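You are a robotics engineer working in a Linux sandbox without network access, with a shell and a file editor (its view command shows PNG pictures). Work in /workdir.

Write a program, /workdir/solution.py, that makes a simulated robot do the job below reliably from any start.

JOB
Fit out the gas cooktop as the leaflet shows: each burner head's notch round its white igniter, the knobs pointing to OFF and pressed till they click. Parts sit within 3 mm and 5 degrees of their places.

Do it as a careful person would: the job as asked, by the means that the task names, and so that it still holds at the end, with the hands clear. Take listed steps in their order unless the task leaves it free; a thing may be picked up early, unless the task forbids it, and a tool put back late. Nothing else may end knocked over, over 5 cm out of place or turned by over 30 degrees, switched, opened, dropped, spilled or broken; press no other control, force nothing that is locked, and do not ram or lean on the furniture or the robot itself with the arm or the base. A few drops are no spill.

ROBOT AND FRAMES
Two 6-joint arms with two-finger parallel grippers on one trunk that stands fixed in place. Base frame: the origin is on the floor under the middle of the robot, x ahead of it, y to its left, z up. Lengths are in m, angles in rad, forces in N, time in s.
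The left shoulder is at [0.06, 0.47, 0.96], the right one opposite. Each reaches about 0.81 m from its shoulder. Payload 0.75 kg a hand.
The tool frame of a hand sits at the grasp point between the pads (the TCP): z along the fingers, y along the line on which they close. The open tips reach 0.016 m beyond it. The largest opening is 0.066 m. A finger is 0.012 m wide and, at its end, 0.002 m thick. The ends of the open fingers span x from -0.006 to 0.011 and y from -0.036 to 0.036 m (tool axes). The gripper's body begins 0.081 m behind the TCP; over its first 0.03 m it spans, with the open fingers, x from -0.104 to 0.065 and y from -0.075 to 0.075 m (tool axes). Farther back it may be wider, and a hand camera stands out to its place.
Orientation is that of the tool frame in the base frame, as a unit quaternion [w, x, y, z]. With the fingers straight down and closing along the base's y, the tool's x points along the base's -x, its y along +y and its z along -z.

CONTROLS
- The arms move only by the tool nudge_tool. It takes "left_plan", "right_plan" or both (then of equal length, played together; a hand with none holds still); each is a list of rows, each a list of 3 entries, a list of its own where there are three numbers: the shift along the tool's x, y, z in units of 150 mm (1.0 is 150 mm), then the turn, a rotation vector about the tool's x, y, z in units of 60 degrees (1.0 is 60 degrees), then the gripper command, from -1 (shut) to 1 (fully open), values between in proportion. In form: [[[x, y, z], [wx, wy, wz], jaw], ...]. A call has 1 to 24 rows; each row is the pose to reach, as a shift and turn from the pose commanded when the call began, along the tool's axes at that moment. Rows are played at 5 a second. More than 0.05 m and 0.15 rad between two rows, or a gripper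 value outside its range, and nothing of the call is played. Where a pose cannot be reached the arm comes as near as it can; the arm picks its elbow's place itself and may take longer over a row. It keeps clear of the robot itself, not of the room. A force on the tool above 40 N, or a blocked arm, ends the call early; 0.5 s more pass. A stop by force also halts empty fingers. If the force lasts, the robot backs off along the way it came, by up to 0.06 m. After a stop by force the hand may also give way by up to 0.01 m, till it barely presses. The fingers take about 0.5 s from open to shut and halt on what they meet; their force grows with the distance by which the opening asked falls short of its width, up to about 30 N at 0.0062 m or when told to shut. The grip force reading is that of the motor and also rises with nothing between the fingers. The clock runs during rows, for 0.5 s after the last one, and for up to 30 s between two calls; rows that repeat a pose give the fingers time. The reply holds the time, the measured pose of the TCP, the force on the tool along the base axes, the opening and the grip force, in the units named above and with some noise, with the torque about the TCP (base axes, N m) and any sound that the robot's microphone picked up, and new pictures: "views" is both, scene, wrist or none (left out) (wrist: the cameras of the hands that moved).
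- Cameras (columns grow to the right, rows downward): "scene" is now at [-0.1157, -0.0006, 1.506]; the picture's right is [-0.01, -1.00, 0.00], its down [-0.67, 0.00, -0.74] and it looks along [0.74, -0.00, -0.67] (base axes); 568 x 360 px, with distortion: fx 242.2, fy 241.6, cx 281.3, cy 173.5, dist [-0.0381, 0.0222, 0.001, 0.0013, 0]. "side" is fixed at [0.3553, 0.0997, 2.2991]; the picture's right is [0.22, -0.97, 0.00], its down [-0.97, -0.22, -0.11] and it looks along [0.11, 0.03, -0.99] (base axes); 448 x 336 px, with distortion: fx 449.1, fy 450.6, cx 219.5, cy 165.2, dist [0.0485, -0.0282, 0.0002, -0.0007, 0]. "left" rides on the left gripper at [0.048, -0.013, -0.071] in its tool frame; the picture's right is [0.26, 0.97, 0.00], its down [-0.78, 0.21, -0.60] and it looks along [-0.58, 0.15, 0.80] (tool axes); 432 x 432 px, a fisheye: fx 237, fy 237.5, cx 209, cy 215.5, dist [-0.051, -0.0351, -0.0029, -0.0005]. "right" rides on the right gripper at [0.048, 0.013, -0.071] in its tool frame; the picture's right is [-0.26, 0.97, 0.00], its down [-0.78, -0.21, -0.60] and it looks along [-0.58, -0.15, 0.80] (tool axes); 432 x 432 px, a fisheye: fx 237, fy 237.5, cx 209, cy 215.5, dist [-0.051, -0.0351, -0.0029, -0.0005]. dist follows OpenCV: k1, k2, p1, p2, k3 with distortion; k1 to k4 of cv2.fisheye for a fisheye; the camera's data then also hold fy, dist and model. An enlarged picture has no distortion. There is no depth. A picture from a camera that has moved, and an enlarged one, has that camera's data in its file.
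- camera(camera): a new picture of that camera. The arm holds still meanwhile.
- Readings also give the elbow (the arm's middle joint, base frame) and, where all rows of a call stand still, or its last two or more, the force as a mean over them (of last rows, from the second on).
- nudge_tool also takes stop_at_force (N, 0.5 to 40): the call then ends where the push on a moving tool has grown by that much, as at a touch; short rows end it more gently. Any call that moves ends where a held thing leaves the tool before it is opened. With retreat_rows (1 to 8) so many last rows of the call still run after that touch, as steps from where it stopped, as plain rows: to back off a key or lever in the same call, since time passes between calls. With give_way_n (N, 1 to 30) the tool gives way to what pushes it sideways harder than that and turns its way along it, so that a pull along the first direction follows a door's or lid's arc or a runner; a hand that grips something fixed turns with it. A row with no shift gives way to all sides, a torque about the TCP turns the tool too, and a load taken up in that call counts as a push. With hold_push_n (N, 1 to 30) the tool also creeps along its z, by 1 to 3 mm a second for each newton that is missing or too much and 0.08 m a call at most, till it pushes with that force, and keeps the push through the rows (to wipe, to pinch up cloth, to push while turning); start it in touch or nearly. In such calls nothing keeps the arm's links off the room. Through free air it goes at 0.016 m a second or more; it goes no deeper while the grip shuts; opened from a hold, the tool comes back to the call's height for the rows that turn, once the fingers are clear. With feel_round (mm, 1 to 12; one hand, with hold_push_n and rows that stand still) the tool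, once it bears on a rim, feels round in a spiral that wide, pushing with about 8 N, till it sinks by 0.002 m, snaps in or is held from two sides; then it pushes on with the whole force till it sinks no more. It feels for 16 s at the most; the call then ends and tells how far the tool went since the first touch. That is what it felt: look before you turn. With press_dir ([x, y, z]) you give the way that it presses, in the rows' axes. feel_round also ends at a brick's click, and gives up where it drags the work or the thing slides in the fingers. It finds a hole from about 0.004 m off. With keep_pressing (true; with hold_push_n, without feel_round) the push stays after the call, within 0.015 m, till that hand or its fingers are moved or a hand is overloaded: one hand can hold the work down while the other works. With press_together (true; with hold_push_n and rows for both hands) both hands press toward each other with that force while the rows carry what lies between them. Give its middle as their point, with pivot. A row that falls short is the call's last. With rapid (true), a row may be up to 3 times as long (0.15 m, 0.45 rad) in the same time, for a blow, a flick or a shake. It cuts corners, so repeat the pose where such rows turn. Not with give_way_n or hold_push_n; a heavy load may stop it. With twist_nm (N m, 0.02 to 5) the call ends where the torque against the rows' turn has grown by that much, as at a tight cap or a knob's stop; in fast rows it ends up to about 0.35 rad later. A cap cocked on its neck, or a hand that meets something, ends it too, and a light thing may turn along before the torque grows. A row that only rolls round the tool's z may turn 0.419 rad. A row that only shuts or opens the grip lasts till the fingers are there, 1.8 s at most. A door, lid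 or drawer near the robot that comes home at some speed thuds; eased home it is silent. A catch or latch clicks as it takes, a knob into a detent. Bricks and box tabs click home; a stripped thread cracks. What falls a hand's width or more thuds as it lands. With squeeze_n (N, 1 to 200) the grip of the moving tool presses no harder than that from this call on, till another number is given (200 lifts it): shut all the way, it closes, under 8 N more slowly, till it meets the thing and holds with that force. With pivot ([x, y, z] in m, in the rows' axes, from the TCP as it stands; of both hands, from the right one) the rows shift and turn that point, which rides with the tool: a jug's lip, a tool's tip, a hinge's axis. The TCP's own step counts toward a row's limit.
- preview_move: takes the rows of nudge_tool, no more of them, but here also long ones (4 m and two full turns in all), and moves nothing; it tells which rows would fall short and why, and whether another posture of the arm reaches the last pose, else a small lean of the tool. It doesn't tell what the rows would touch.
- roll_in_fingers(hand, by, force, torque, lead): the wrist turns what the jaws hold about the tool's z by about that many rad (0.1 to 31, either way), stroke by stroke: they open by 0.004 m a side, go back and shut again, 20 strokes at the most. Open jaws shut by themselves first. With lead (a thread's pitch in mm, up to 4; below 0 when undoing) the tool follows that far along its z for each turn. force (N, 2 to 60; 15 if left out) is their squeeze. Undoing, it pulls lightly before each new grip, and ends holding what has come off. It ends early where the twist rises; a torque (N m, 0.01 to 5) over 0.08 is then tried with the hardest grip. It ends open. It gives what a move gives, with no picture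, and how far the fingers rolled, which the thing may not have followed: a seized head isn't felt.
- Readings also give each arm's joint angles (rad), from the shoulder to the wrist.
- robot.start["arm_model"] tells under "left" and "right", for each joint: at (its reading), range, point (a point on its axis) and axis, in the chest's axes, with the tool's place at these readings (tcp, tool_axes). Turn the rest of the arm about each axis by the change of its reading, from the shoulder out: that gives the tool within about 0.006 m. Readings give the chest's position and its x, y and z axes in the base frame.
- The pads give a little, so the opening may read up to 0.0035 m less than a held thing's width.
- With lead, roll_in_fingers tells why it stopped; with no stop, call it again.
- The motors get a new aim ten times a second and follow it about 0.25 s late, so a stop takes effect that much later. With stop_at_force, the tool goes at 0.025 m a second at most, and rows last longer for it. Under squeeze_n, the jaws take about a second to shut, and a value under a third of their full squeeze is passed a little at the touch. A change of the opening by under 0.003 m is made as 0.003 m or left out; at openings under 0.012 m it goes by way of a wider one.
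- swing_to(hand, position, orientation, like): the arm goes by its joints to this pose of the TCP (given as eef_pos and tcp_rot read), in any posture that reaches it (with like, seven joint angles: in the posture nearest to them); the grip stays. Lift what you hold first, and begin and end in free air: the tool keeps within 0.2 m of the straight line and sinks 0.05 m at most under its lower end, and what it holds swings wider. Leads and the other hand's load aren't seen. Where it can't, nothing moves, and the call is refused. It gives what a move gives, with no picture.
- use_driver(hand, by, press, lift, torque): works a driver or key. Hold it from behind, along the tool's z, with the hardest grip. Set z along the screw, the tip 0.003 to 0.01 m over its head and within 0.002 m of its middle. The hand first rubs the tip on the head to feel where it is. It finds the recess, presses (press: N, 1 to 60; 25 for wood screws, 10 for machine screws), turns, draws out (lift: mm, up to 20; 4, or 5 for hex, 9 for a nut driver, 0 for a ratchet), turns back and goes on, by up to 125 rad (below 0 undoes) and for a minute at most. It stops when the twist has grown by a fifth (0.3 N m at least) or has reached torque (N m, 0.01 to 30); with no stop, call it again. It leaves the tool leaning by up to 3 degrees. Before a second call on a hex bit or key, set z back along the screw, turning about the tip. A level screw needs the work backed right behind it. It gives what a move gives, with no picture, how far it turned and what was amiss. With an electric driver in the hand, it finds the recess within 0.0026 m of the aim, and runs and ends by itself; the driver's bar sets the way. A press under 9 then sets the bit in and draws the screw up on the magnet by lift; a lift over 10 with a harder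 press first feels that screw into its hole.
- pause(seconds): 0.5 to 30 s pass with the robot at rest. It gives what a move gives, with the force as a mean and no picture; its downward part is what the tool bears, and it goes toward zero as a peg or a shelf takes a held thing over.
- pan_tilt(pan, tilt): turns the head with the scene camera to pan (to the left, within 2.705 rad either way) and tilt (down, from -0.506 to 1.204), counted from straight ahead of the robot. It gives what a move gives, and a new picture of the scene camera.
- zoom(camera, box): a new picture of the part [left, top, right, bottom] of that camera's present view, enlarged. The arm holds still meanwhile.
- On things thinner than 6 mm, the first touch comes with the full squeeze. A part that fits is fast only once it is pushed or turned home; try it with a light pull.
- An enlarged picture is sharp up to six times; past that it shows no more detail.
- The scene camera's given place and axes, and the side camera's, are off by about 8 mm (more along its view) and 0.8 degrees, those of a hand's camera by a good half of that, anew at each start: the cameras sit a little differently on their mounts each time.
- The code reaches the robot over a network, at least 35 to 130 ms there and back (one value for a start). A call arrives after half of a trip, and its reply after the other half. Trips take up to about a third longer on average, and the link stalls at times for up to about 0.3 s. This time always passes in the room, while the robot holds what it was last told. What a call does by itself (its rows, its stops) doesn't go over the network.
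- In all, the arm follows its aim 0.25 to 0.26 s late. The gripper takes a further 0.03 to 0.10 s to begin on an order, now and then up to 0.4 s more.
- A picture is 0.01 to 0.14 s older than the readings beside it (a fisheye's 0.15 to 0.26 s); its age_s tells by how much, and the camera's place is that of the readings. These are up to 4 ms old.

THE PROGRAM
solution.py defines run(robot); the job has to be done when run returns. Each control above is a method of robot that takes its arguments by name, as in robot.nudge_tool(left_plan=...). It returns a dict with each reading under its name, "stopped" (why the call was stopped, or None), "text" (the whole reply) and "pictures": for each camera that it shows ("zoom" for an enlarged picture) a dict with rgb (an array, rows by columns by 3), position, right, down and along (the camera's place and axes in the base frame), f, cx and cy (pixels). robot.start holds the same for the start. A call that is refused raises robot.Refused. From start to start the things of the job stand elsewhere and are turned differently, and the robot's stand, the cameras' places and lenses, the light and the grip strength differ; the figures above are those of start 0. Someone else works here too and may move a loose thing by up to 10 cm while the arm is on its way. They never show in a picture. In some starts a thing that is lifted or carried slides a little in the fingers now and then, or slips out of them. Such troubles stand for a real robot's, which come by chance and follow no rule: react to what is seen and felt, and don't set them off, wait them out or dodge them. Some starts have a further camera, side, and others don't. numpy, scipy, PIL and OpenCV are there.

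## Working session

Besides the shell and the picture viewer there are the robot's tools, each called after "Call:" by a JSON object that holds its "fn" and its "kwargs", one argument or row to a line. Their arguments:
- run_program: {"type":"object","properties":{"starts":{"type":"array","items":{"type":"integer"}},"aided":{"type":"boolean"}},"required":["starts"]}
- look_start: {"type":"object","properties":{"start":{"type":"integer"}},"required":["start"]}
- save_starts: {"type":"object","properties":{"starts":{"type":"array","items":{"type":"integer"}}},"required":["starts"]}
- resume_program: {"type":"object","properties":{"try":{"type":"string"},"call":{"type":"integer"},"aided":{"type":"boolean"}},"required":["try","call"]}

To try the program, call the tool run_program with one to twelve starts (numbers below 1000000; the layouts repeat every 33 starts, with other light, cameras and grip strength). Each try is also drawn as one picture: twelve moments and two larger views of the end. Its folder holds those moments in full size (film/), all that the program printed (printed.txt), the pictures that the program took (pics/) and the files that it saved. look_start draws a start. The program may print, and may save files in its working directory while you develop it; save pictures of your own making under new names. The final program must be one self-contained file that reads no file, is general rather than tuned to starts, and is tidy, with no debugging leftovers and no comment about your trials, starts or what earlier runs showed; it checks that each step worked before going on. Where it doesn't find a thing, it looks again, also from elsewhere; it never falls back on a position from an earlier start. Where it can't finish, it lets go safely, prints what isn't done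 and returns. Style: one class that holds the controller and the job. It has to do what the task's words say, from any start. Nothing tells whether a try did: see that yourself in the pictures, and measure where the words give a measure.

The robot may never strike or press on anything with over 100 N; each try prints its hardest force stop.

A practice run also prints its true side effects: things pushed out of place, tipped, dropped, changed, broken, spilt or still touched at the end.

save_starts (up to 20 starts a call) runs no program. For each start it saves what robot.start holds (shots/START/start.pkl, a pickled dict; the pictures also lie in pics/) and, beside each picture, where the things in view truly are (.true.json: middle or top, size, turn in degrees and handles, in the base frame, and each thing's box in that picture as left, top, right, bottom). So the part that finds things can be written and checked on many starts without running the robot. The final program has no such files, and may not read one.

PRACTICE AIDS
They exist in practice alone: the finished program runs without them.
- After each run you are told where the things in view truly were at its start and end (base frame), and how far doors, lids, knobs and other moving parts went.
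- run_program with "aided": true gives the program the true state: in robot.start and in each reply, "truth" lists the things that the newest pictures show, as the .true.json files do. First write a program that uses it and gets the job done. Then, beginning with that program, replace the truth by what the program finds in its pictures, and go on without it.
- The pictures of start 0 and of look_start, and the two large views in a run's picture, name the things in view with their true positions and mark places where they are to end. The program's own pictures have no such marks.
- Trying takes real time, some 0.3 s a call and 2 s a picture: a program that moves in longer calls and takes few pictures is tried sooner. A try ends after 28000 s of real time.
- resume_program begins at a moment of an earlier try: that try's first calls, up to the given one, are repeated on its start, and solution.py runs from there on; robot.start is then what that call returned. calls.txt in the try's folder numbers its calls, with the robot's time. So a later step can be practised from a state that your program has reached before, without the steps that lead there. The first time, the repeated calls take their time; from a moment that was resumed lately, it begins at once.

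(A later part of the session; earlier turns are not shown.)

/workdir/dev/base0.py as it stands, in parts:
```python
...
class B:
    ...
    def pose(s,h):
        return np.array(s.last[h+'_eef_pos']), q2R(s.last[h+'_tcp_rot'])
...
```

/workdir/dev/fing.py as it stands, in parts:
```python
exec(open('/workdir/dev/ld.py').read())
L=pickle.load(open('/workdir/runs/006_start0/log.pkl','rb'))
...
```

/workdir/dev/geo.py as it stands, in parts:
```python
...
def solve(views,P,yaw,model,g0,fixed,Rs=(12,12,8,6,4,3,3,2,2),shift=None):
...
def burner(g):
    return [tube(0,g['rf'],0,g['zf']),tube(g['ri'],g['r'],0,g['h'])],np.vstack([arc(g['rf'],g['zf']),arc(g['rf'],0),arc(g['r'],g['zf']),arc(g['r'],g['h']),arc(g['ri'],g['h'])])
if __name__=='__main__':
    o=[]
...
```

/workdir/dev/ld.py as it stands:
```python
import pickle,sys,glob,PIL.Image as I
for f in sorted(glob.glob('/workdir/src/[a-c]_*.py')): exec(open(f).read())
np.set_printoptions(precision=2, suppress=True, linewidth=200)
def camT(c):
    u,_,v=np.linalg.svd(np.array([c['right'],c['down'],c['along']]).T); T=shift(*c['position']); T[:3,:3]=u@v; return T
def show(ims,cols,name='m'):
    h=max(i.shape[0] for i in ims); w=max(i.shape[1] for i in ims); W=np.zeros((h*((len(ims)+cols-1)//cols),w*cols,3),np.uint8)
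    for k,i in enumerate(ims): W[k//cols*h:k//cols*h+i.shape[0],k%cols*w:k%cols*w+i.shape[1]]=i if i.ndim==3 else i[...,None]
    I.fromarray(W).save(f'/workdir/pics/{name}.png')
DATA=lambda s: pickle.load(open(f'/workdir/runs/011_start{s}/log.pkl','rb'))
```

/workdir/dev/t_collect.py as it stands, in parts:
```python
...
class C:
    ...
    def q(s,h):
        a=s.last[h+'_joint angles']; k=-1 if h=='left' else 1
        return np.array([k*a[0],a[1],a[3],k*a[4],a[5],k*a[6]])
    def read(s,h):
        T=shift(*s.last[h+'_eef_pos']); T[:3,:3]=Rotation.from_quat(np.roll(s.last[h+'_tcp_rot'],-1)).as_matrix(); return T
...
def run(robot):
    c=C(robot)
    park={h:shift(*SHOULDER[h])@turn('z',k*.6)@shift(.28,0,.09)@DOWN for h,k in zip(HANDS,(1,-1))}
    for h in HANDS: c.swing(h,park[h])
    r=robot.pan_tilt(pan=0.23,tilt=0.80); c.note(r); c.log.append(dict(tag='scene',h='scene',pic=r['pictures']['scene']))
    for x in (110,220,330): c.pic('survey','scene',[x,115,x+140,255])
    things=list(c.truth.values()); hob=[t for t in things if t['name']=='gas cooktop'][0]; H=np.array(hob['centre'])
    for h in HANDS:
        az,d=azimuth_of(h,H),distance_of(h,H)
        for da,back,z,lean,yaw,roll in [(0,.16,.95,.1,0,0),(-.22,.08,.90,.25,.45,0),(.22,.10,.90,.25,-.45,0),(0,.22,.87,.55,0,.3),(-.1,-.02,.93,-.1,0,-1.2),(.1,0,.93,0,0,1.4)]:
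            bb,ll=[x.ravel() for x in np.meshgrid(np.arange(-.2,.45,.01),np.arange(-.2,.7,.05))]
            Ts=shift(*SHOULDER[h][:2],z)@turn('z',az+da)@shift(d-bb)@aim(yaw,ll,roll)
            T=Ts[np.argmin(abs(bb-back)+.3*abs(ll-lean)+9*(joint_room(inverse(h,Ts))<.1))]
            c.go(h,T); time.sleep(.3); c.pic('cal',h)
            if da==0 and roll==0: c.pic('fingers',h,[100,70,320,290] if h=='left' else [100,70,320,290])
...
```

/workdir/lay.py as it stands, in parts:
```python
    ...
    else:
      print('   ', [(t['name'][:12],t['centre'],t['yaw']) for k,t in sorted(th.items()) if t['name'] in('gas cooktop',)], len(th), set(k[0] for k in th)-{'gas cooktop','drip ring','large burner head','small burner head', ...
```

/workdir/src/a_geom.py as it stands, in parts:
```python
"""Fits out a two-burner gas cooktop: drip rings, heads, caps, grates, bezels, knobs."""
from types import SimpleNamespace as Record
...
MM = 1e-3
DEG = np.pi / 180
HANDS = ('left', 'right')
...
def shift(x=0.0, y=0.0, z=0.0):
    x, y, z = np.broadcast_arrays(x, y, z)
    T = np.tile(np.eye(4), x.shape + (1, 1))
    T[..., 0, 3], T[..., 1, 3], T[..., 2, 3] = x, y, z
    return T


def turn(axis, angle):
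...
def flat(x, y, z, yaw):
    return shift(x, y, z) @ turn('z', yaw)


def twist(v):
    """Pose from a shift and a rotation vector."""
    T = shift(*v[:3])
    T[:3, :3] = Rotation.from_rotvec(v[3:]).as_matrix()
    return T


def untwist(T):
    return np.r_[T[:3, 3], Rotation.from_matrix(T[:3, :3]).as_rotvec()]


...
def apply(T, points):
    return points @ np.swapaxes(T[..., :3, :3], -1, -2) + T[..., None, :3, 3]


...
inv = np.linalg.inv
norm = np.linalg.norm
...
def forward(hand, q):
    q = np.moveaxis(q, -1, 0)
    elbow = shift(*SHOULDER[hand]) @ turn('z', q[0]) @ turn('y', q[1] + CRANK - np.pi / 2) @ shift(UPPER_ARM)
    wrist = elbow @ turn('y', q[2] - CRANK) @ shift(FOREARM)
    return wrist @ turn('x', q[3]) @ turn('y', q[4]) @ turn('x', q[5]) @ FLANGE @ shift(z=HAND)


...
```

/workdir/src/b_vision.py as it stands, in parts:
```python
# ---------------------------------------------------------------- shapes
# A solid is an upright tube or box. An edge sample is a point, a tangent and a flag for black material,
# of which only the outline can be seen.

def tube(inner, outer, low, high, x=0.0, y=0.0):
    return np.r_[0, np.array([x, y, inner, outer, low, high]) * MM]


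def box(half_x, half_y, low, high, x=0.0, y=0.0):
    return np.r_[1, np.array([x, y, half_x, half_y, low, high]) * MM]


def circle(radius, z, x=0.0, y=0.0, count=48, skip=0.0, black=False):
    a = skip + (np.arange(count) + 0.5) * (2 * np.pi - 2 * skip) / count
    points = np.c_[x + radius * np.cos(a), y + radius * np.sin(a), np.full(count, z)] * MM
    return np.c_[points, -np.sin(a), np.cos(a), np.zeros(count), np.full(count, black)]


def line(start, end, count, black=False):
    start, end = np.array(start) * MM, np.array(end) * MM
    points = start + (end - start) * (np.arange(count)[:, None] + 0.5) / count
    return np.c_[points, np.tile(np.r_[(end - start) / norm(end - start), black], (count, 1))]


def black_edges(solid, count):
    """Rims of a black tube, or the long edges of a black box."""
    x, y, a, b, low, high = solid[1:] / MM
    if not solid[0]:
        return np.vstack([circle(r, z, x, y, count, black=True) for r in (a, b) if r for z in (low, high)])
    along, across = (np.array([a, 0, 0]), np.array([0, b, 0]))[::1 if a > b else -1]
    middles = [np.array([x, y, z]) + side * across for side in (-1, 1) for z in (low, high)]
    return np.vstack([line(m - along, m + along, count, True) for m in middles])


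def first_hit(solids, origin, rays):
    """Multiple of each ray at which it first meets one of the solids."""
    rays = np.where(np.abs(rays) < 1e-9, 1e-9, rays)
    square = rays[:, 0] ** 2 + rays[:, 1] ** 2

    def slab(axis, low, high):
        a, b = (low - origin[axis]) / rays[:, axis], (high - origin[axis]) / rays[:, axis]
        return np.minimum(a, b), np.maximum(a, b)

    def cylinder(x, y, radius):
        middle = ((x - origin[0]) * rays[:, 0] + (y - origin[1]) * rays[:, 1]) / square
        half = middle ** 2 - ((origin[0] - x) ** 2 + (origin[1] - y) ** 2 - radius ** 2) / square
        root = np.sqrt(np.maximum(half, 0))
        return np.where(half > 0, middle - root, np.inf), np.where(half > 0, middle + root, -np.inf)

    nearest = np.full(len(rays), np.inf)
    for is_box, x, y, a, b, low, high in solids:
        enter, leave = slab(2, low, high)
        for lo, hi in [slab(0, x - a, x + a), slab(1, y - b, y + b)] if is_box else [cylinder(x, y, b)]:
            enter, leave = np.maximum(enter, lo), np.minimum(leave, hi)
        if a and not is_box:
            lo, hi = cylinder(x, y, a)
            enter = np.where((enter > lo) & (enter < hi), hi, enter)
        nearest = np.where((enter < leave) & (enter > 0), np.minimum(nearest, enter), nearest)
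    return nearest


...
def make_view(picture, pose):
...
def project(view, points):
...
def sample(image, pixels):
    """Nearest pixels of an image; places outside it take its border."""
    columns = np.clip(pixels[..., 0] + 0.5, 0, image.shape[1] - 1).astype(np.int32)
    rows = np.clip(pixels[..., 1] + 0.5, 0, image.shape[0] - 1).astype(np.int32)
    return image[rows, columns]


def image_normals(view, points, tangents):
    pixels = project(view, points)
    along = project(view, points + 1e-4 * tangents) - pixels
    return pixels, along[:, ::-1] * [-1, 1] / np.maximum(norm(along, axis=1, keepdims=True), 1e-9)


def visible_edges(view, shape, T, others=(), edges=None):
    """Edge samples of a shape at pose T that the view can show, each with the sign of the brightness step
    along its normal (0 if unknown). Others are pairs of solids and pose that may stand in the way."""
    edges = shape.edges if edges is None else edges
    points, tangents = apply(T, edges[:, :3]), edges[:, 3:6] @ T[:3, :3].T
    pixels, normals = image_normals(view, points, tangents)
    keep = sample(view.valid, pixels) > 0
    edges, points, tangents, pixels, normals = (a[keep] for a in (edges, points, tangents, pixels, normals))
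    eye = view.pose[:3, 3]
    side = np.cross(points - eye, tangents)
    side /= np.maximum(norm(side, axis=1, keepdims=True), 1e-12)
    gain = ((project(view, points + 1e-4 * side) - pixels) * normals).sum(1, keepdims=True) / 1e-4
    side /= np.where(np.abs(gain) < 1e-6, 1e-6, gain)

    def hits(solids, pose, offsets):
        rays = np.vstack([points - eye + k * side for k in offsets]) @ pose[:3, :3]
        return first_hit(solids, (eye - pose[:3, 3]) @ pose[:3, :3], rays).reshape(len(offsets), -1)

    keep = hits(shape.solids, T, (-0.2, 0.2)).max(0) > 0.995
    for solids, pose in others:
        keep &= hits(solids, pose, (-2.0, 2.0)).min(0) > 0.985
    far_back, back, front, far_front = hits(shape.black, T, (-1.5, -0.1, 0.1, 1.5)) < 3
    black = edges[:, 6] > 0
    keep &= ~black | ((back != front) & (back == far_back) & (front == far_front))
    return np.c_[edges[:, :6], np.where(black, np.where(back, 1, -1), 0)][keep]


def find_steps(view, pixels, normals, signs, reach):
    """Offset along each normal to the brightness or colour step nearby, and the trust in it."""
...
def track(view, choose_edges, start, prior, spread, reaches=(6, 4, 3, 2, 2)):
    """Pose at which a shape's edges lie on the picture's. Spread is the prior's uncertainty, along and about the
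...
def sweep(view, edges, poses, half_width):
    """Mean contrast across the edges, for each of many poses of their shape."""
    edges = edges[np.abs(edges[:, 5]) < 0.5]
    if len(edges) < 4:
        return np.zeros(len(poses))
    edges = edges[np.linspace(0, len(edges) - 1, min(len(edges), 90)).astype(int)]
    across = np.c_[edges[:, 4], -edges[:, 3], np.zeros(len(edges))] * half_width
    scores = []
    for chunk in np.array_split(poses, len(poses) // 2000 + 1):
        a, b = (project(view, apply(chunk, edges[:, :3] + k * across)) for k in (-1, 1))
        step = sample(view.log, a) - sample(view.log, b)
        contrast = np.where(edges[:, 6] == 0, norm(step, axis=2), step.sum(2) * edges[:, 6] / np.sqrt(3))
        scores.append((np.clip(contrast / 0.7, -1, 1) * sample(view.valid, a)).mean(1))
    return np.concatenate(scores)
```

View /workdir/pics/m.png

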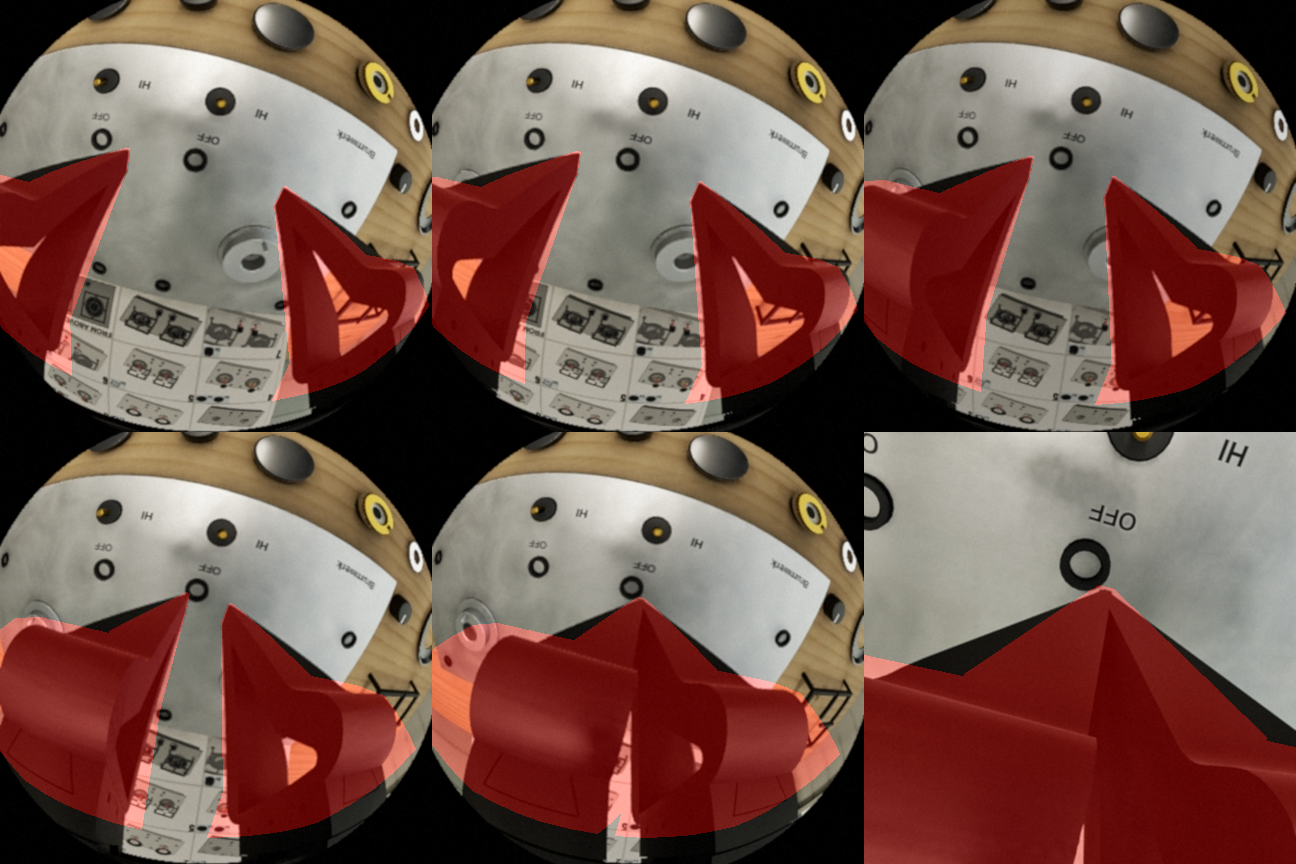

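```bash
cd /workdir; cat > src/c_parts.py <<'E'


# ---------------------------------------------------------------- the things, in mm
# The cooktop's origin is the middle of its plate; x points away from the knobs, y toward the large burner.
# A part's origin is the middle of its foot; x points along a head's notch and a knob's white line.

TABLE = 0.74
PLATE = 43.5
BURNERS = {'large': (28.7, 118.6), 'small': (28.7, -118.6)}
STEMS = ((-99.9, 45.2), (-99.9, -45.2))
LEG = 78.35
CORNERS = [(1, 1), (-1, 1), (-1, -1), (1, -1)]


def cooktop_shape():
    sockets = [tube(5.8, 9.06, 0, 3.45, x + a * LEG, y + b * LEG) for x, y in BURNERS.values() for a, b in CORNERS]
    black = sockets + [tube(0, 10.7, 0, 4.4, x, y) for x, y in STEMS]
    solids = black + [box(135, 230, -PLATE, 0)] + [tube(0, 3, 0, 29, x, y) for x, y in STEMS]
    edges = [black_edges(solid, 20) for solid in black]
    rim = [(135 * a, 230 * b, 0) for a, b in CORNERS]
    edges += [line(rim[i - 1], rim[i], 16) for i in range(4)]
    for (x, y), radius in zip(BURNERS.values(), (29, 24)):
        solids += [tube(0, 34, 0, 3, x, y), tube(11.7, radius, 0, 15, x, y)]
    return Record(name='cooktop', solids=solids, black=black, edges=np.vstack(edges))


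COOKTOP = cooktop_shape()

# A finger, from the line on which the tips meet: its pointed end and its root, as convex hulls.
FINGER = [np.array([(8, 0, 16), (-2, 0, 16), (8, 1.6, 16), (-2, 1.6, 16), (17, 21.5, -28), (-25, 6, -50),
                    (10, 3, -35), (-20, 30, -50)]) * MM,
          np.array([(16, 3, -30), (16, 32, -30), (22, 3, -40), (22, 32, -40), (20, 3, -60), (20, 45, -60),
                    (-35, 6, -66), (-35, 45, -66)]) * MM]


def finger_points(opening):
    """Points all through the hulls of both fingers, in the tool frame."""
    share = np.linspace(0, 1, 6)[:, None, None, None]
    filled = [(hull[:, None] * share + hull * (1 - share)).reshape(-1, 3) for hull in FINGER]
    return [(points + [0, opening / 2, 0]) * [1, side, 1] for points in filled for side in (1, -1)]


def finger_edges(opening):
    edges = []
    for side in (1, -1):
        y = opening / 2 / MM - 0.1
        back, tip, far = (8, side * (y + 1.6), 15.8), (8, side * y, 15.8), (-1.9, side * y, 15.8)
        outline = np.vstack([line((15.1, side * (y + 17.6), -20), back, 20), line(tip, far, 12),
                             line(far, (-21.6, side * (y + 5.5), -40), 20)])
        outline[:, 6] = side
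        edges.append(outline)
    return np.vstack(edges)
E
cat > dev/cal.py <<'E'
exec(open('/workdir/dev/ld.py').read())
def grid(*axes): return np.stack(np.meshgrid(*axes,indexing='ij'),-1).reshape(-1,len(axes))
def mask(v,tool,o):
    m=np.zeros_like(v.valid)
    for P in finger_points(o): cv2.fillConvexPoly(m,cv2.convexHull(project(v,apply(tool,P)).astype(np.int32)),1)
    v.valid&=1-cv2.dilate(m,np.ones((7,7),np.uint8))
def mount_of(ls):
    M=inv(ls[0]['read'])@camT(ls[0]['pic']); E=finger_edges(ls[0]['opening'])
    p=dict(ls[0]['pic']); p['rgb']=np.mean([l['pic']['rgb'] for l in ls],0)
    v=make_view(p,M); d=grid(*[np.arange(-12,12.1,1.5)*MM]*3); Ts=shift(*d.T)
    u,n=image_normals(v,E[:,:3],E[:,3:6]); U=project(v,apply(Ts,E[:,:3])); g=v.log.mean(2)
    sc=(np.clip(sample(g,U+3*n)-sample(g,U-3*n),-.7,.7)*E[:,6]).mean(1)
    f=track(v,lambda T:E,Ts[np.argmax(sc)],np.eye(4),np.r_[[.01]*3,[.01]*3])
    return inv(f.pose)@M,f,untwist(inv(M)@inv(f.pose)@M)
def tool_of(h,l,off): return forward(h,l['q']+off)@inv(forward(h,l['q']))@l['read']
def calib(s,verbose=True):
    th,L=DATA(s); hob=[t for t in th if t['name']=='gas cooktop'][0]
    H0=flat(*hob['centre'][:2],TABLE+PLATE*MM,(hob['yaw']+90)*DEG); obs=[]; M={}
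    for h in HANDS:
        ls=[l for l in L if l['tag']=='cal' and l['h']==h]; M[h],f,d=mount_of(ls)
        if verbose: print(s,h,'mount',d[:3]*1e3,d[3:]/DEG,round(f.support,2))
        for l in ls:
            v=make_view(l['pic'],l['read']@M[h]); mask(v,l['read'],l['opening']); H=shift(.006,-.006,.003)@H0
            E=visible_edges(v,COOKTOP,H); w=grid(np.arange(-8,8.1,.6),np.arange(-8,8.1,.6),np.arange(-7.5,7.6,1.5))*DEG
            R=np.tile(np.eye(4),(len(w),1,1)); R[:,:3,:3]=Rotation.from_rotvec(w).as_matrix(); Ts=v.pose@R@inv(v.pose)@H
            sc=sweep(v,E,Ts,.002)
            fs=[track(v,lambda T:visible_edges(v,COOKTOP,T),Ts[i],Ts[i],np.r_[[.02]*3,[.1]*3],(8,6,6,4,3,2,2)) for i in np.argsort(-sc)[:2]]
            f=max(fs,key=lambda f:f.count); obs.append((h,l,inv(v.pose)@f.pose,f,sc.max()))
    good=[o for o in obs if o[3].support>.5 and o[3].count>60]
    def res(x,raw=False):
        H=H0@flat(*x[:4]); r=[]
        for h,l,C,f,_ in good:
            k=4+9*HANDS.index(h); seen=tool_of(h,l,x[k:k+6])@twist(np.r_[0,0,0,x[k+6:k+9]])@M[h]@C; e=untwist(inv(seen)@H)
            cov=inv(f.weight)+np.diag(np.r_[[.0007]*3,[.002]*3]**2)
            r.append(e if raw else np.linalg.solve(np.linalg.cholesky(cov),e))
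        if raw: return np.array(r)
        return np.r_[np.concatenate(r),x[:4]/[.03,.03,.01,.1],x[4:]/np.tile([.02,.01,.01,.08,.02,.08,.005,.005,.005],2)]
    x=least_squares(res,np.zeros(22),loss='soft_l1',x_scale=.01).x; e=res(x,True)
    if verbose:
        print('  support',[(round(float(o[3].support),2),int(o[3].count),round(float(o[4]),2)) for o in obs])
        print('  hob',x[:3]*1e3,round(x[3]/DEG,2),'L',x[4:13]/DEG,'R',x[13:]/DEG,'rms',e[:,:3].std(0)*1e3,e[:,3:].std(0)/DEG)
    return dict(H=H0@flat(*x[:4]),off={h:x[4+9*i:10+9*i] for i,h in enumerate(HANDS)},M={h:twist(np.r_[0,0,0,x[10+9*i:13+9*i]])@M[h] for i,h in enumerate(HANDS)})
if __name__=='__main__':
    pickle.dump({s:calib(s) for s in (0,3,5,6,12,16)},open('/workdir/dev/cal.pkl','wb'))
E
time timeout 500 python3 dev/cal.py
```

```text
0 left mount [0.66 0.29 2.29] [ 0.02  0.34 -0.12] 1.0
0 right mount [ 5.43 -0.01  3.35] [-0.49  0.32 -0.16] 1.0
  support [(0.98, 258, 0.18), (0.22, 45, 0.15), (0.94, 162, 0.2), (0.91, 224, 0.17), (0.95, 216, 0.18), (0.95, 224, 0.18), (0.39, 112, 0.17), (0.55, 93, 0.24), (0.93, 240, 0.17), (0.19, 26, 0.26), (0.98, 138, 0.25), (0.36, 61, 0.15)]
  hob [ 0.75 -1.01  2.12] -0.15 L [ 0.93 -0.28  0.21 -2.45 -0.12  0.68  0.23  0.04  0.  ] R [-0.38  0.04 -0.15  0.56  0.78 -5.34  0.13  0.25 -0.02] rms [0.73 0.36 3.27] [1.22 0.21 0.23]
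3 left mount [ 0.   -0.26 -9.03] [-0.65  0.41  0.07] 1.0
3 right mount [1.53 0.7  5.78] [-0.07  0.22  0.11] 1.0
  support [(0.99, 222, 0.14), (0.29, 57, 0.18), (0.64, 106, 0.21), (0.21, 48, 0.16), (0.35, 68, 0.17), (0.97, 291, 0.17), (0.29, 86, 0.14), (0.61, 117, 0.26), (0.21, 59, 0.19), (0.5, 56, 0.2), (0.98, 204, 0.22), (0.59, 101, 0.16)]
  hob [-1.8   0.47  0.49] 0.19 L [-0.44 -0.02  0.38  1.57 -0.   -1.5   0.11 -0.03 -0.01] R [ 0.16 -0.1  -0.1  -0.51  0.95 -1.56 -0.19  0.89 -0.01] rms [0.45 0.23 6.59] [1.24 1.07 0.16]
5 left mount [-0.02  2.44  1.35] [-0.09  0.17 -0.07] 1.0
5 right mount [-1.83 -6.05 -2.73] [-0.25  0.07 -0.61] 1.0
  support [(0.99, 254, 0.17), (0.2, 43, 0.16), (0.93, 132, 0.21), (0.94, 244, 0.16), (0.28, 54, 0.15), (0.29, 87, 0.17), (0.99, 242, 0.2), (0.95, 143, 0.25), (0.21, 49, 0.16), (0.37, 48, 0.25), (0.93, 128, 0.27), (0.36, 68, 0.16)]
  hob [-4.36  4.63  1.3 ] 0.2 L [-1.13 -0.13  0.61  4.44  0.64 -0.13 -0.15  0.06  0.  ] R [ 0.64 -0.01 -0.   -0.49  0.2  -0.16 -0.29 -0.07 -0.  ] rms [0.41 0.6  0.51] [0.12 0.12 0.08]
6 left mount [-2.25 -0.08  2.02] [-0.26  0.08  0.81] 1.0
6 right mount [-2.75  0.45  3.63] [-0.15 -0.06  0.43] 1.0
  support [(0.99, 250, 0.21), (0.24, 47, 0.18), (0.24, 45, 0.2), (0.23, 56, 0.17), (0.97, 247, 0.22), (0.97, 226, 0.23), (0.55, 131, 0.13), (0.92, 165, 0.22), (0.93, 208, 0.16), (0.35, 71, 0.2), (0.54, 64, 0.26), (0.3, 22, 0.21)]
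  hob [ 0.6  -5.08  3.11] -0.24 L [-0.87 -0.2   0.1   0.78 -1.04 -0.56  0.05  0.09 -0.  ] R [-1.63  0.48  0.07  1.75  1.49 -0.4  -0.41 -1.01  0.  ] rms [3.03 6.94 6.49] [0.69 0.75 0.33]
12 left mount [ 2.43  0.01 -1.9 ] [ 0.01  0.06 -0.27] 1.0
12 right mount [-2.19 -3.66 -8.71] [0.17 0.19 0.45] 1.0
  support [(0.98, 248, 0.14), (0.23, 56, 0.18), (0.41, 68, 0.24), (0.91, 214, 0.19), (0.43, 93, 0.15), (0.95, 225, 0.2), (0.24, 61, 0.18), (0.95, 161, 0.27), (0.36, 72, 0.18), (0.83, 101, 0.26), (0.92, 139, 0.3), (0.96, 150, 0.14)]
  hob [10.67  7.44  2.95] 0.69 L [ 0.58 -0.09 -0.02  1.07 -1.87 -2.06  0.28  0.06 -0.01] R [-0.55  0.02 -0.49  2.58 -2.65  2.54 -0.25  0.1   0.01] rms [0.45 0.88 0.43] [0.07 0.21 0.13]
16 left mount [-2.54  9.89  7.3 ] [0.13 0.59 0.42] 1.0
16 right mount [ 0.12 -2.94 -2.26] [0.08 0.51 0.23] 1.0
  support [(0.98, 254, 0.17), (0.94, 186, 0.23), (0.38, 76, 0.17), (0.93, 240, 0.17), (0.97, 206, 0.23), (0.98, 270, 0.2), (0.95, 202, 0.19), (0.32, 65, 0.25), (0.55, 132, 0.2), (0.87, 145, 0.21), (0.99, 222, 0.27), (0.94, 147, 0.22)]
  hob [ 0.26 -0.1   4.7 ] 0.51 L [ 0.41 -0.1  -0.41 -1.08  1.57  1.86  0.13  0.22  0.01] R [ 1.38  0.03 -0.15 -3.77  0.48  5.25 -0.06  0.08  0.01] rms [1.46 1.67 0.47] [0.39 0.49 0.86]
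real	0m19.754s
user	0m19.235s
sys	0m0.666s
```

```bash
cd /workdir; sed -i 's/step = sample(view.log, a) - sample(view.log, b)/step = sample(view.log, b) - sample(view.log, a)/' src/b_vision.py; time timeout 500 python3 dev/cal.py | grep -v mount
```

```text
  support [(0.98, 258, 0.6), (0.97, 206, 0.51), (0.93, 161, 0.53), (0.91, 224, 0.56), (0.95, 216, 0.68), (0.95, 224, 0.73), (0.99, 269, 0.54), (0.92, 152, 0.62), (0.93, 240, 0.49), (0.91, 88, 0.53), (0.98, 138, 0.46), (1.0, 162, 0.69)]
  hob [ 1.12 -0.52  2.17] -0.22 L [ 1.   -0.29  0.2  -2.46 -0.16  0.79  0.27  0.09  0.  ] R [-0.51 -0.34  0.64  0.86  0.07 -5.27  0.01  0.04 -0.01] rms [0.71 0.5  0.44] [0.14 0.1  0.15]
  support [(0.99, 222, 0.56), (0.96, 215, 0.63), (0.93, 154, 0.5), (0.93, 214, 0.6), (0.98, 210, 0.72), (0.97, 291, 0.71), (0.99, 261, 0.67), (0.95, 179, 0.62), (0.92, 245, 0.62), (0.94, 122, 0.56), (0.98, 206, 0.55), (0.97, 155, 0.65)]
  hob [-1.43  0.93  1.96] 0.21 L [-0.41 -0.25  0.46  1.5   0.09 -1.64  0.04 -0.01 -0.01] R [ 0.42  0.01 -0.15 -1.07  0.87 -1.46 -0.26  0.1  -0.01] rms [0.57 0.74 0.87] [0.14 0.15 0.12]
  support [(0.99, 254, 0.54), (0.99, 217, 0.52), (0.93, 130, 0.46), (0.95, 247, 0.43), (0.98, 197, 0.64), (0.95, 296, 0.58), (0.99, 242, 0.74), (0.95, 142, 0.68), (0.93, 225, 0.62), (0.9, 93, 0.59), (0.94, 129, 0.65), (0.97, 153, 0.62)]
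  hob [-3.35  3.54  3.47] 0.17 L [-1.34 -0.13  0.22  4.7   0.8  -0.44  0.08  0.22 -0.  ] R [ 0.49  0.03 -0.4  -0.34  0.51 -0.23 -0.13 -0.01 -0.  ] rms [0.4  1.01 0.85] [0.19 0.15 0.14]
  support [(0.99, 250, 0.63), (0.99, 228, 0.66), (0.95, 172, 0.51), (0.92, 211, 0.65), (0.97, 247, 0.61), (0.96, 225, 0.64), (0.99, 280, 0.39), (0.91, 164, 0.48), (0.93, 208, 0.49), (0.99, 175, 0.43), (0.93, 112, 0.43), (1.0, 73, 0.72)]
  hob [ 1.56 -2.23  3.47] -0.7 L [-0.44 -0.31  0.22  0.75 -1.01  0.23  0.02  0.09  0.  ] R [-1.07 -0.19 -0.34  1.4   2.03  0.45 -0.2   0.13  0.  ] rms [0.79 0.9  0.93] [0.2  0.19 0.11]
  support [(0.98, 248, 0.65), (0.96, 230, 0.6), (0.94, 168, 0.5), (0.9, 212, 0.52), (0.96, 231, 0.7), (0.95, 225, 0.53), (1.0, 202, 0.64), (0.95, 161, 0.55), (0.94, 199, 0.59), (0.85, 104, 0.67), (0.94, 141, 0.71), (0.97, 151, 0.61)]
  hob [10.99  6.36  4.04] 0.76 L [ 0.38 -0.12 -0.22  1.13 -1.74 -2.37  0.3   0.17 -0.01] R [-0.66  0.04 -0.72  2.57 -2.39  2.42 -0.24  0.04  0.01] rms [0.57 0.96 0.49] [0.08 0.19 0.11]
  support [(0.98, 254, 0.75), (0.94, 186, 0.53), (0.94, 208, 0.62), (0.93, 240, 0.41), (0.97, 206, 0.85), (0.98, 270, 0.77), (0.95, 202, 0.72), (0.95, 186, 0.88), (0.94, 229, 0.78), (0.87, 144, 0.55), (0.98, 221, 0.78), (0.94, 147, 0.53)]
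  hob [ 0.15 -0.02  4.71] 0.37 L [ 0.46 -0.09 -0.43 -1.09  1.57  2.02  0.16  0.22  0.01] R [ 1.4   0.06 -0.19 -3.75  0.51  5.34 -0.04  0.01  0.01] rms [0.51 0.44 0.52] [0.1  0.16 0.12]
real	0m22.311s
user	0m21.740s
sys	0m0.717s
```

```bash
cd /workdir; python3 - <<'E'
exec(open('/workdir/dev/ld.py').read())
ims=[]
for kind in ('ring','grate','head','cap','bezel','knob'):
    k=0
    for s in (0,3,12,16):
        th,L=DATA(s); ls=[l for l in L if l['tag'][0]=='near' and kind in l['tag'][1].split()[-1]]
        for l in ls:
            im=l['pic']['rgb']; big=kind in('ring','grate')
            ims.append(cv2.resize(im[100:360,80:340] if big else im[130:290,130:290],(220,220),interpolation=cv2.INTER_AREA if big else cv2.INTER_CUBIC))
show(ims,8)
E
```

```text
(no output)
```

View /workdir/pics/m.png

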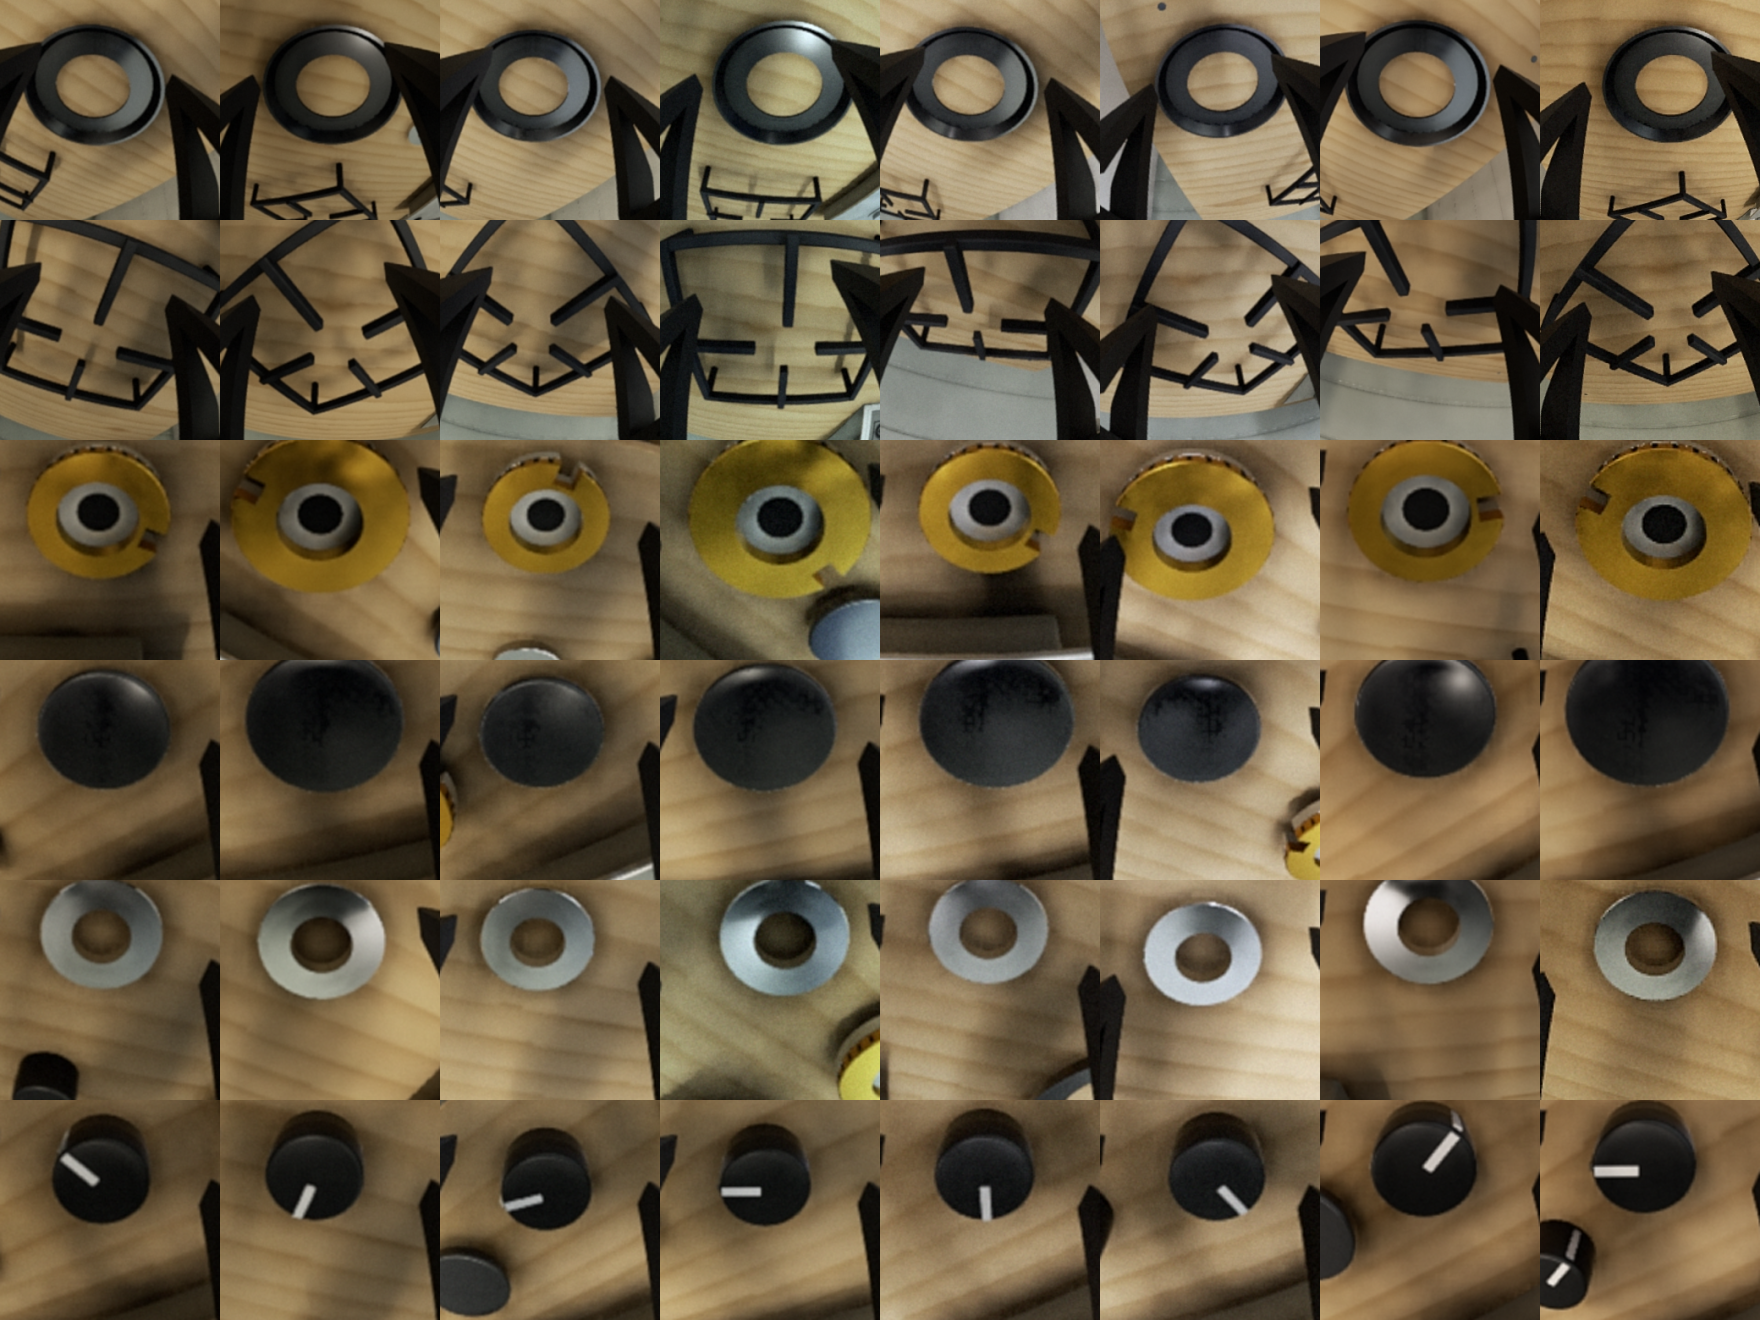

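```bash
cd /workdir; python3 - <<'E'
s=open('src/b_vision.py').read()
s=s.replace('''# A solid is an upright tube or box. An edge sample is a point, a tangent and a flag for black material,
# of which only the outline can be seen.
''','''# A solid is an upright tube or box. An edge sample is a point, a tangent and the way it shows: always, or only
# where it is the outline, of something black or of something glossy.

CREASE, BLACK, GLOSSY = 0, 1, 2

''')
s=s.replace("skip=0.0, black=False","skip=0.0, shows=CREASE").replace("np.full(count, black)","np.full(count, shows)").replace("count, black=False","count, shows=CREASE").replace("norm(end - start), black]","norm(end - start), shows]")
s=s.replace("count, black=True)","count, shows=BLACK)").replace("m + along, count, True)","m + along, count, BLACK)")
s=s.replace('''def first_hit(''','''def flanks(radius, low, high, x=0.0, y=0.0, count=24, shows=BLACK):
    """Upright lines all round a cylinder, of which a view keeps those on its outline."""
    feet = circle(radius, low, x, y, count)[:, :3] / MM
    return np.vstack([line(foot, foot + [0, 0, high - low], 4, shows) for foot in feet])


def first_hit(''')
s=s.replace('''hits(shape.black, T, (-1.5, -0.1, 0.1, 1.5)) < 3
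    black = edges[:, 6] > 0
    keep &= ~black | ((back != front) & (back == far_back) & (front == far_front))
    return np.c_[edges[:, :6], np.where(black, np.where(back, 1, -1), 0)][keep]''','''hits(shape.outlined, T, (-1.5, -0.1, 0.1, 1.5)) < 3
    keep &= (edges[:, 6] == CREASE) | ((back != front) & (back == far_back) & (front == far_front))
    return np.c_[edges[:, :6], np.where(edges[:, 6] == BLACK, np.where(back, 1, -1), 0)][keep]''')
s=s.replace("shape, T, others=(), edges=None):","shape, T, others=(), edges=None):")
open('src/b_vision.py','w').write(s)
s=open('src/c_parts.py').read().replace("black=black","outlined=black"); open('src/c_parts.py','w').write(s)
E
cat > dev/geo2.py <<'E'
import sys
src=open('/workdir/dev/cal.py').read(); exec(src[:src.index("if __name__")])
CAL=pickle.load(open('/workdir/dev/cal.pkl','rb'))
def R_(S,E): return Record(solids=S,outlined=S,edges=np.vstack(E))
def ring(g):
    S=[tube(g.ri,g.rb,0,g.zf),tube(g.rw,g.r,g.zr,g.h),tube(g.rf+1,g.rb+2,g.zf,g.zr)]
    return R_(S,[circle(g.r,g.h,count=64,shows=2),circle(g.r,g.zr,count=64,shows=2),circle(g.rb,0,count=64,shows=2),circle(g.ri,g.zf,shows=2),circle(g.ri,0,shows=2),circle(g.rw,g.h),circle(g.rf,g.zf)])
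def grate(g):
    a=g.L+g.w/2; m,l=(g.po+g.pi)/2,(g.po-g.pi)/2
    bars=[box(a,g.w/2,g.z0,g.z1,0,s*g.L) for s in(1,-1)]+[box(g.w/2,a,g.z0,g.z1,s*g.L,0) for s in(1,-1)]
    pr=[box(l,g.pw/2,g.p0,g.h,s*m,0) for s in(1,-1)]+[box(g.pw/2,l,g.p0,g.h,0,s*m) for s in(1,-1)]
    legs=[tube(0,g.lr,0,g.z0,x*g.L,y*g.L) for x,y in CORNERS]
    E=[black_edges(b,14) for b in bars]+[black_edges(b,8) for b in pr]+[black_edges(b,12) for b in legs]+[flanks(g.lr,0,g.z0,x*g.L,y*g.L) for x,y in CORNERS]
    for k in range(4):
        Rk=turn('z',k*np.pi/2)[:3,:3]
        E+=[line(Rk@[r,-g.pw/2,z],Rk@[r,g.pw/2,z],2,1) for r in (g.pi,g.po) for z in (g.p0,g.h)]
    return R_(bars+pr+legs,E)
def head(g):
    w=g.nw/2; x=np.sqrt(g.r**2-w*w); h=g.h; a=np.arcsin(w/g.r)*1.3
    S=[tube(g.ri,g.r,g.zf,h),tube(0,g.r,g.zb,g.zf),tube(0,g.rs,0,g.zb)]
    return R_(S,[circle(g.r,h,skip=a),circle(g.ri,h),circle(g.ri,g.zf),circle(g.rk,g.zf),circle(g.r,g.zb,skip=a,shows=2),line([g.nr,w,h],[x,w,h],6),line([g.nr,-w,h],[x,-w,h],6),line([g.nr,w,h],[g.nr,-w,h],5),circle(g.rs,0,shows=2),flanks(g.rs,0,g.zb,count=40,shows=2)])
def cap(g):
    S=[tube(0,g.r,g.zb,g.zs),tube(0,g.r2,g.zs,g.z2),tube(0,g.r3,g.z2,g.h)]
    return R_(S,[circle(r,z,count=64,shows=2) for r,z in ((g.r,g.zb),(g.r,g.zs),(g.r2,g.z2),(g.r3,g.h))])
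def bezel(g): return R_([tube(g.ri,g.r,0,g.zs),tube(g.ri,g.ri+1,0,g.h)],[circle(g.r,g.zs),circle(g.ri,g.h),circle(g.r,0,shows=2),circle(g.ri,0,shows=2)])
def knob(g):
    w=g.w/2; q=[[g.a,w,g.h],[g.b,w,g.h],[g.b,-w,g.h],[g.a,-w,g.h]]
    return R_([tube(0,g.r,0,g.zt),tube(0,g.r0,0,1)],[circle(g.r,g.zt,shows=2),circle(g.r0,0,shows=2),line(q[0],q[1],8),line(q[2],q[3],8),line(q[3],q[0],2)])
K={'drip ring':(ring,dict(r=64,h=14,zr=12,rw=60,ri=35,zf=3,rb=57,rf=54),['r','h'],0),
'burner grate':(grate,dict(L=78.35,w=8.3,z0=35,z1=44,pw=6,p0=40,h=51,pi=22,po=82.5,lr=4),['L','h'],0),
'large burner head':(head,dict(r=29,h=24,ri=14.1,zf=17.4,zb=10,rk=7.7,nw=8.1,nr=21.1,rs=11),['r','h'],-90),
'small burner head':(head,dict(r=24,h=24,ri=14.1,zf=17.4,zb=10,rk=7.7,nw=8.1,nr=16.2,rs=11),['r','h'],-90),
'large burner cap':(cap,dict(r=30,zb=6.5,zs=10,r2=27,z2=12,r3=18,h=13.5),['r','r2','r3','h'],0),
'small burner cap':(cap,dict(r=25,zb=6.5,zs=10,r2=22,z2=12,r3=15,h=13.5),['r','r2','r3','h'],0),
'knob bezel':(bezel,dict(r=23,zs=6,ri=11.4,h=8),['r','h'],0),
'control knob':(knob,dict(r=16.3,r0=18,zt=23.5,h=24.5,w=3.3,a=1,b=15),['r0','h','b'],90)}
def views(name):
    out=[]
    for s in (0,3,5,12,16):
        th,L=DATA(s); c=CAL[s]; hob=[t for t in th if t['name']=='gas cooktop'][0]; D=c['H']@inv(flat(*hob['centre'][:2],TABLE+PLATE*MM,(hob['yaw']+90)*DEG))
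        for l in L:
            if l['tag'][0] not in('near','look') and l['tag']!='cal': continue
            tool=tool_of(l['h'],l,c['off'][l['h']]); v=None
            for t in th:
                if t['name']!=name: continue
                T=D@flat(*t['centre'][:2],TABLE,(t['yaw']+K[name][3])*DEG); C=tool@c['M'][l['h']]; X=(inv(C)@T)[:3,3]
                if norm(X)<.12+t['size'][0]*1.1 and X[2]/norm(X)>.7:
                    if v is None: v=make_view(l['pic'],C); mask(v,tool,l['opening']); v.rgb=l['pic']['rgb']
                    out.append((v,T))
    return out
def solve(name):
    fn,g0,fixed,_=K[name]; free=[k for k in g0 if k not in fixed]; g=dict(g0); V=views(name); sh=fn(Record(**g)); sp=np.r_[.01,.01,.004,.005,.005,.05]
    d=grid(np.arange(-9,9.1,1.5),np.arange(-9,9.1,1.5))*MM; Ts=[]
    for v,T in V:
        P=shift(*d.T)@T; Ts.append(P[np.argmax(sweep(v,visible_edges(v,sh,T),P,.0015))])
    for it,rs in enumerate([(6,4,3),(4,3),(3,),(3,),(2,),(2,),(2,),(2,)]):
        sh=fn(Record(**g)); F=[track(v,lambda T:visible_edges(v,sh,T),T,T0,sp,rs) for (v,T0),T in zip(V,Ts)]; Ts=[f.pose for f in F]
        A=np.eye(len(free))*.5; b=np.array([g0[k]-g[k] for k in free])*.5; dE=[(fn(Record(**{**g,k:g[k]+.01})).edges-sh.edges)[:,:3]/.01 for k in free]
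        for (v,T0),f in zip(V,F):
            if f.count<25 or f.support<.45: continue
            E=visible_edges(v,sh,f.pose); idx=np.argmin(norm(E[:,None,:6]-sh.edges[None,:,:6],axis=2),1); T=f.pose
            u,n=image_normals(v,apply(T,E[:,:3]),E[:,3:6]@T[:3,:3].T); off,w=find_steps(v,u,n,E[:,6],rs[-1]); w=w/(1+(off/(rs[-1]/3))**2)**2
            J=np.stack([((project(v,apply(T@twist(1e-5*e),E[:,:3]))-u)*n).sum(1)/1e-5 for e in np.eye(6)],1); G=np.stack([((project(v,apply(T,E[:,:3]+.01*e[idx]))-u)*n).sum(1)/.01 for e in dE],1)
            Hp=inv(J.T@(J*w[:,None])+np.diag(1/sp**2)); B=G.T@(J*w[:,None]); A+=G.T@(G*w[:,None])-B@Hp@B.T; b+=G.T@(w*off)-B@Hp@(J.T@(w*off)-untwist(inv(T0)@T)/sp**2)
        for k,x in zip(free,np.linalg.solve(A,b)): g[k]+=x
    ok=[i for i,f in enumerate(F) if f.count>25 and f.support>.45]; e=np.array([untwist(inv(V[i][1])@Ts[i]) for i in ok])
    print(name,{k:round(float(x),2) for k,x in g.items()},'n',len(ok),len(V),'sup',np.percentile([F[i].support for i in ok],[10,50]),'dz',np.percentile(e[:,2]*1e3,[20,50,80]),'yaw',np.percentile(e[:,5]/DEG,[10,50,90]),flush=True)
    ims=[]; el=[(Ts[i][:3,3]-V[i][0].pose[:3,3]) for i in ok]; order=np.argsort([x[2]/norm(x) for x in el])
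    for j in order[[2,len(ok)//2,-3,-1]]:
        v,T=V[ok[j]][0],Ts[ok[j]]; U=project(v,apply(T,visible_edges(v,sh,T)[:,:3])); c=(U.min(0)+U.max(0))/2; z=200/np.ptp(U,axis=0).max(); A=np.array([[z,0,110-z*c[0]],[0,z,110-z*c[1]]]); im=cv2.warpAffine(v.rgb,A,(220,220),flags=cv2.INTER_CUBIC)
        for p in (U-c)*z+110: cv2.circle(im,(int(p[0]*16),int(p[1]*16)),10,(255,0,255),-1,cv2.LINE_AA,4)
        ims.append(im)
    return ims
if __name__=='__main__': show(sum([solve(n) for n in K],[]),8)
E
time timeout 550 python3 dev/geo2.py
```

```text
drip ring {'r': 64.0, 'h': 14.0, 'zr': 13.83, 'rw': 60.88, 'ri': 34.76, 'zf': 3.33, 'rb': 57.08, 'rf': 55.22} n 22 23 sup [0.7  0.83] dz [-0.97 -0.43  0.96] yaw [-0.  0.  0.]
burner grate {'L': 78.35, 'w': 7.67, 'z0': 37.43, 'z1': 45.52, 'pw': 6.15, 'p0': 42.12, 'h': 51.0, 'pi': 22.66, 'po': 81.57, 'lr': 4.17} n 23 25 sup [0.96 0.98] dz [-3.82 -2.89 -1.65] yaw [-0.72 -0.5  -0.05]
large burner head {'r': 29.0, 'h': 24.0, 'ri': 14.1, 'zf': 17.34, 'zb': 9.5, 'rk': 7.58, 'nw': 8.01, 'nr': 21.08, 'rs': 11.0} n 6 9 sup [0.83 0.89] dz [-0.64  0.07  0.23] yaw [-0.47 -0.05  0.38]
small burner head {'r': 24.0, 'h': 24.0, 'ri': 14.04, 'zf': 17.39, 'zb': 9.62, 'rk': 7.53, 'nw': 8.13, 'nr': 16.11, 'rs': 11.0} n 6 7 sup [0.83 0.85] dz [0.02 0.89 1.42] yaw [-0.7  -0.51 -0.15]
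large burner cap {'r': 30.0, 'zb': 6.94, 'zs': 9.2, 'r2': 27.0, 'z2': 11.86, 'r3': 18.0, 'h': 13.5} n 9 12 sup [0.83 0.86] dz [-0.69  0.16  0.78] yaw [-0.  0.  0.]
small burner cap {'r': 25.0, 'zb': 7.3, 'zs': 9.06, 'r2': 22.0, 'z2': 11.11, 'r3': 15.0, 'h': 13.5} n 7 7 sup [0.68 0.93] dz [-2.97 -0.72 -0.16] yaw [-0.  0.  0.]
knob bezel {'r': 23.0, 'zs': 7.79, 'ri': 11.2, 'h': 8.0} n 16 16 sup [0.72 0.78] dz [1.02 1.61 2.  ] yaw [-0.  0.  0.]
control knob {'r': 16.88, 'r0': 18.0, 'zt': 22.83, 'h': 24.5, 'w': 3.5, 'a': 1.72, 'b': 15.0} n 16 16 sup [0.89 0.92] dz [-1.29 -0.86 -0.13] yaw [-0.58  0.16  0.52]
real	0m9.063s
user	0m8.833s
sys	0m0.334s
```

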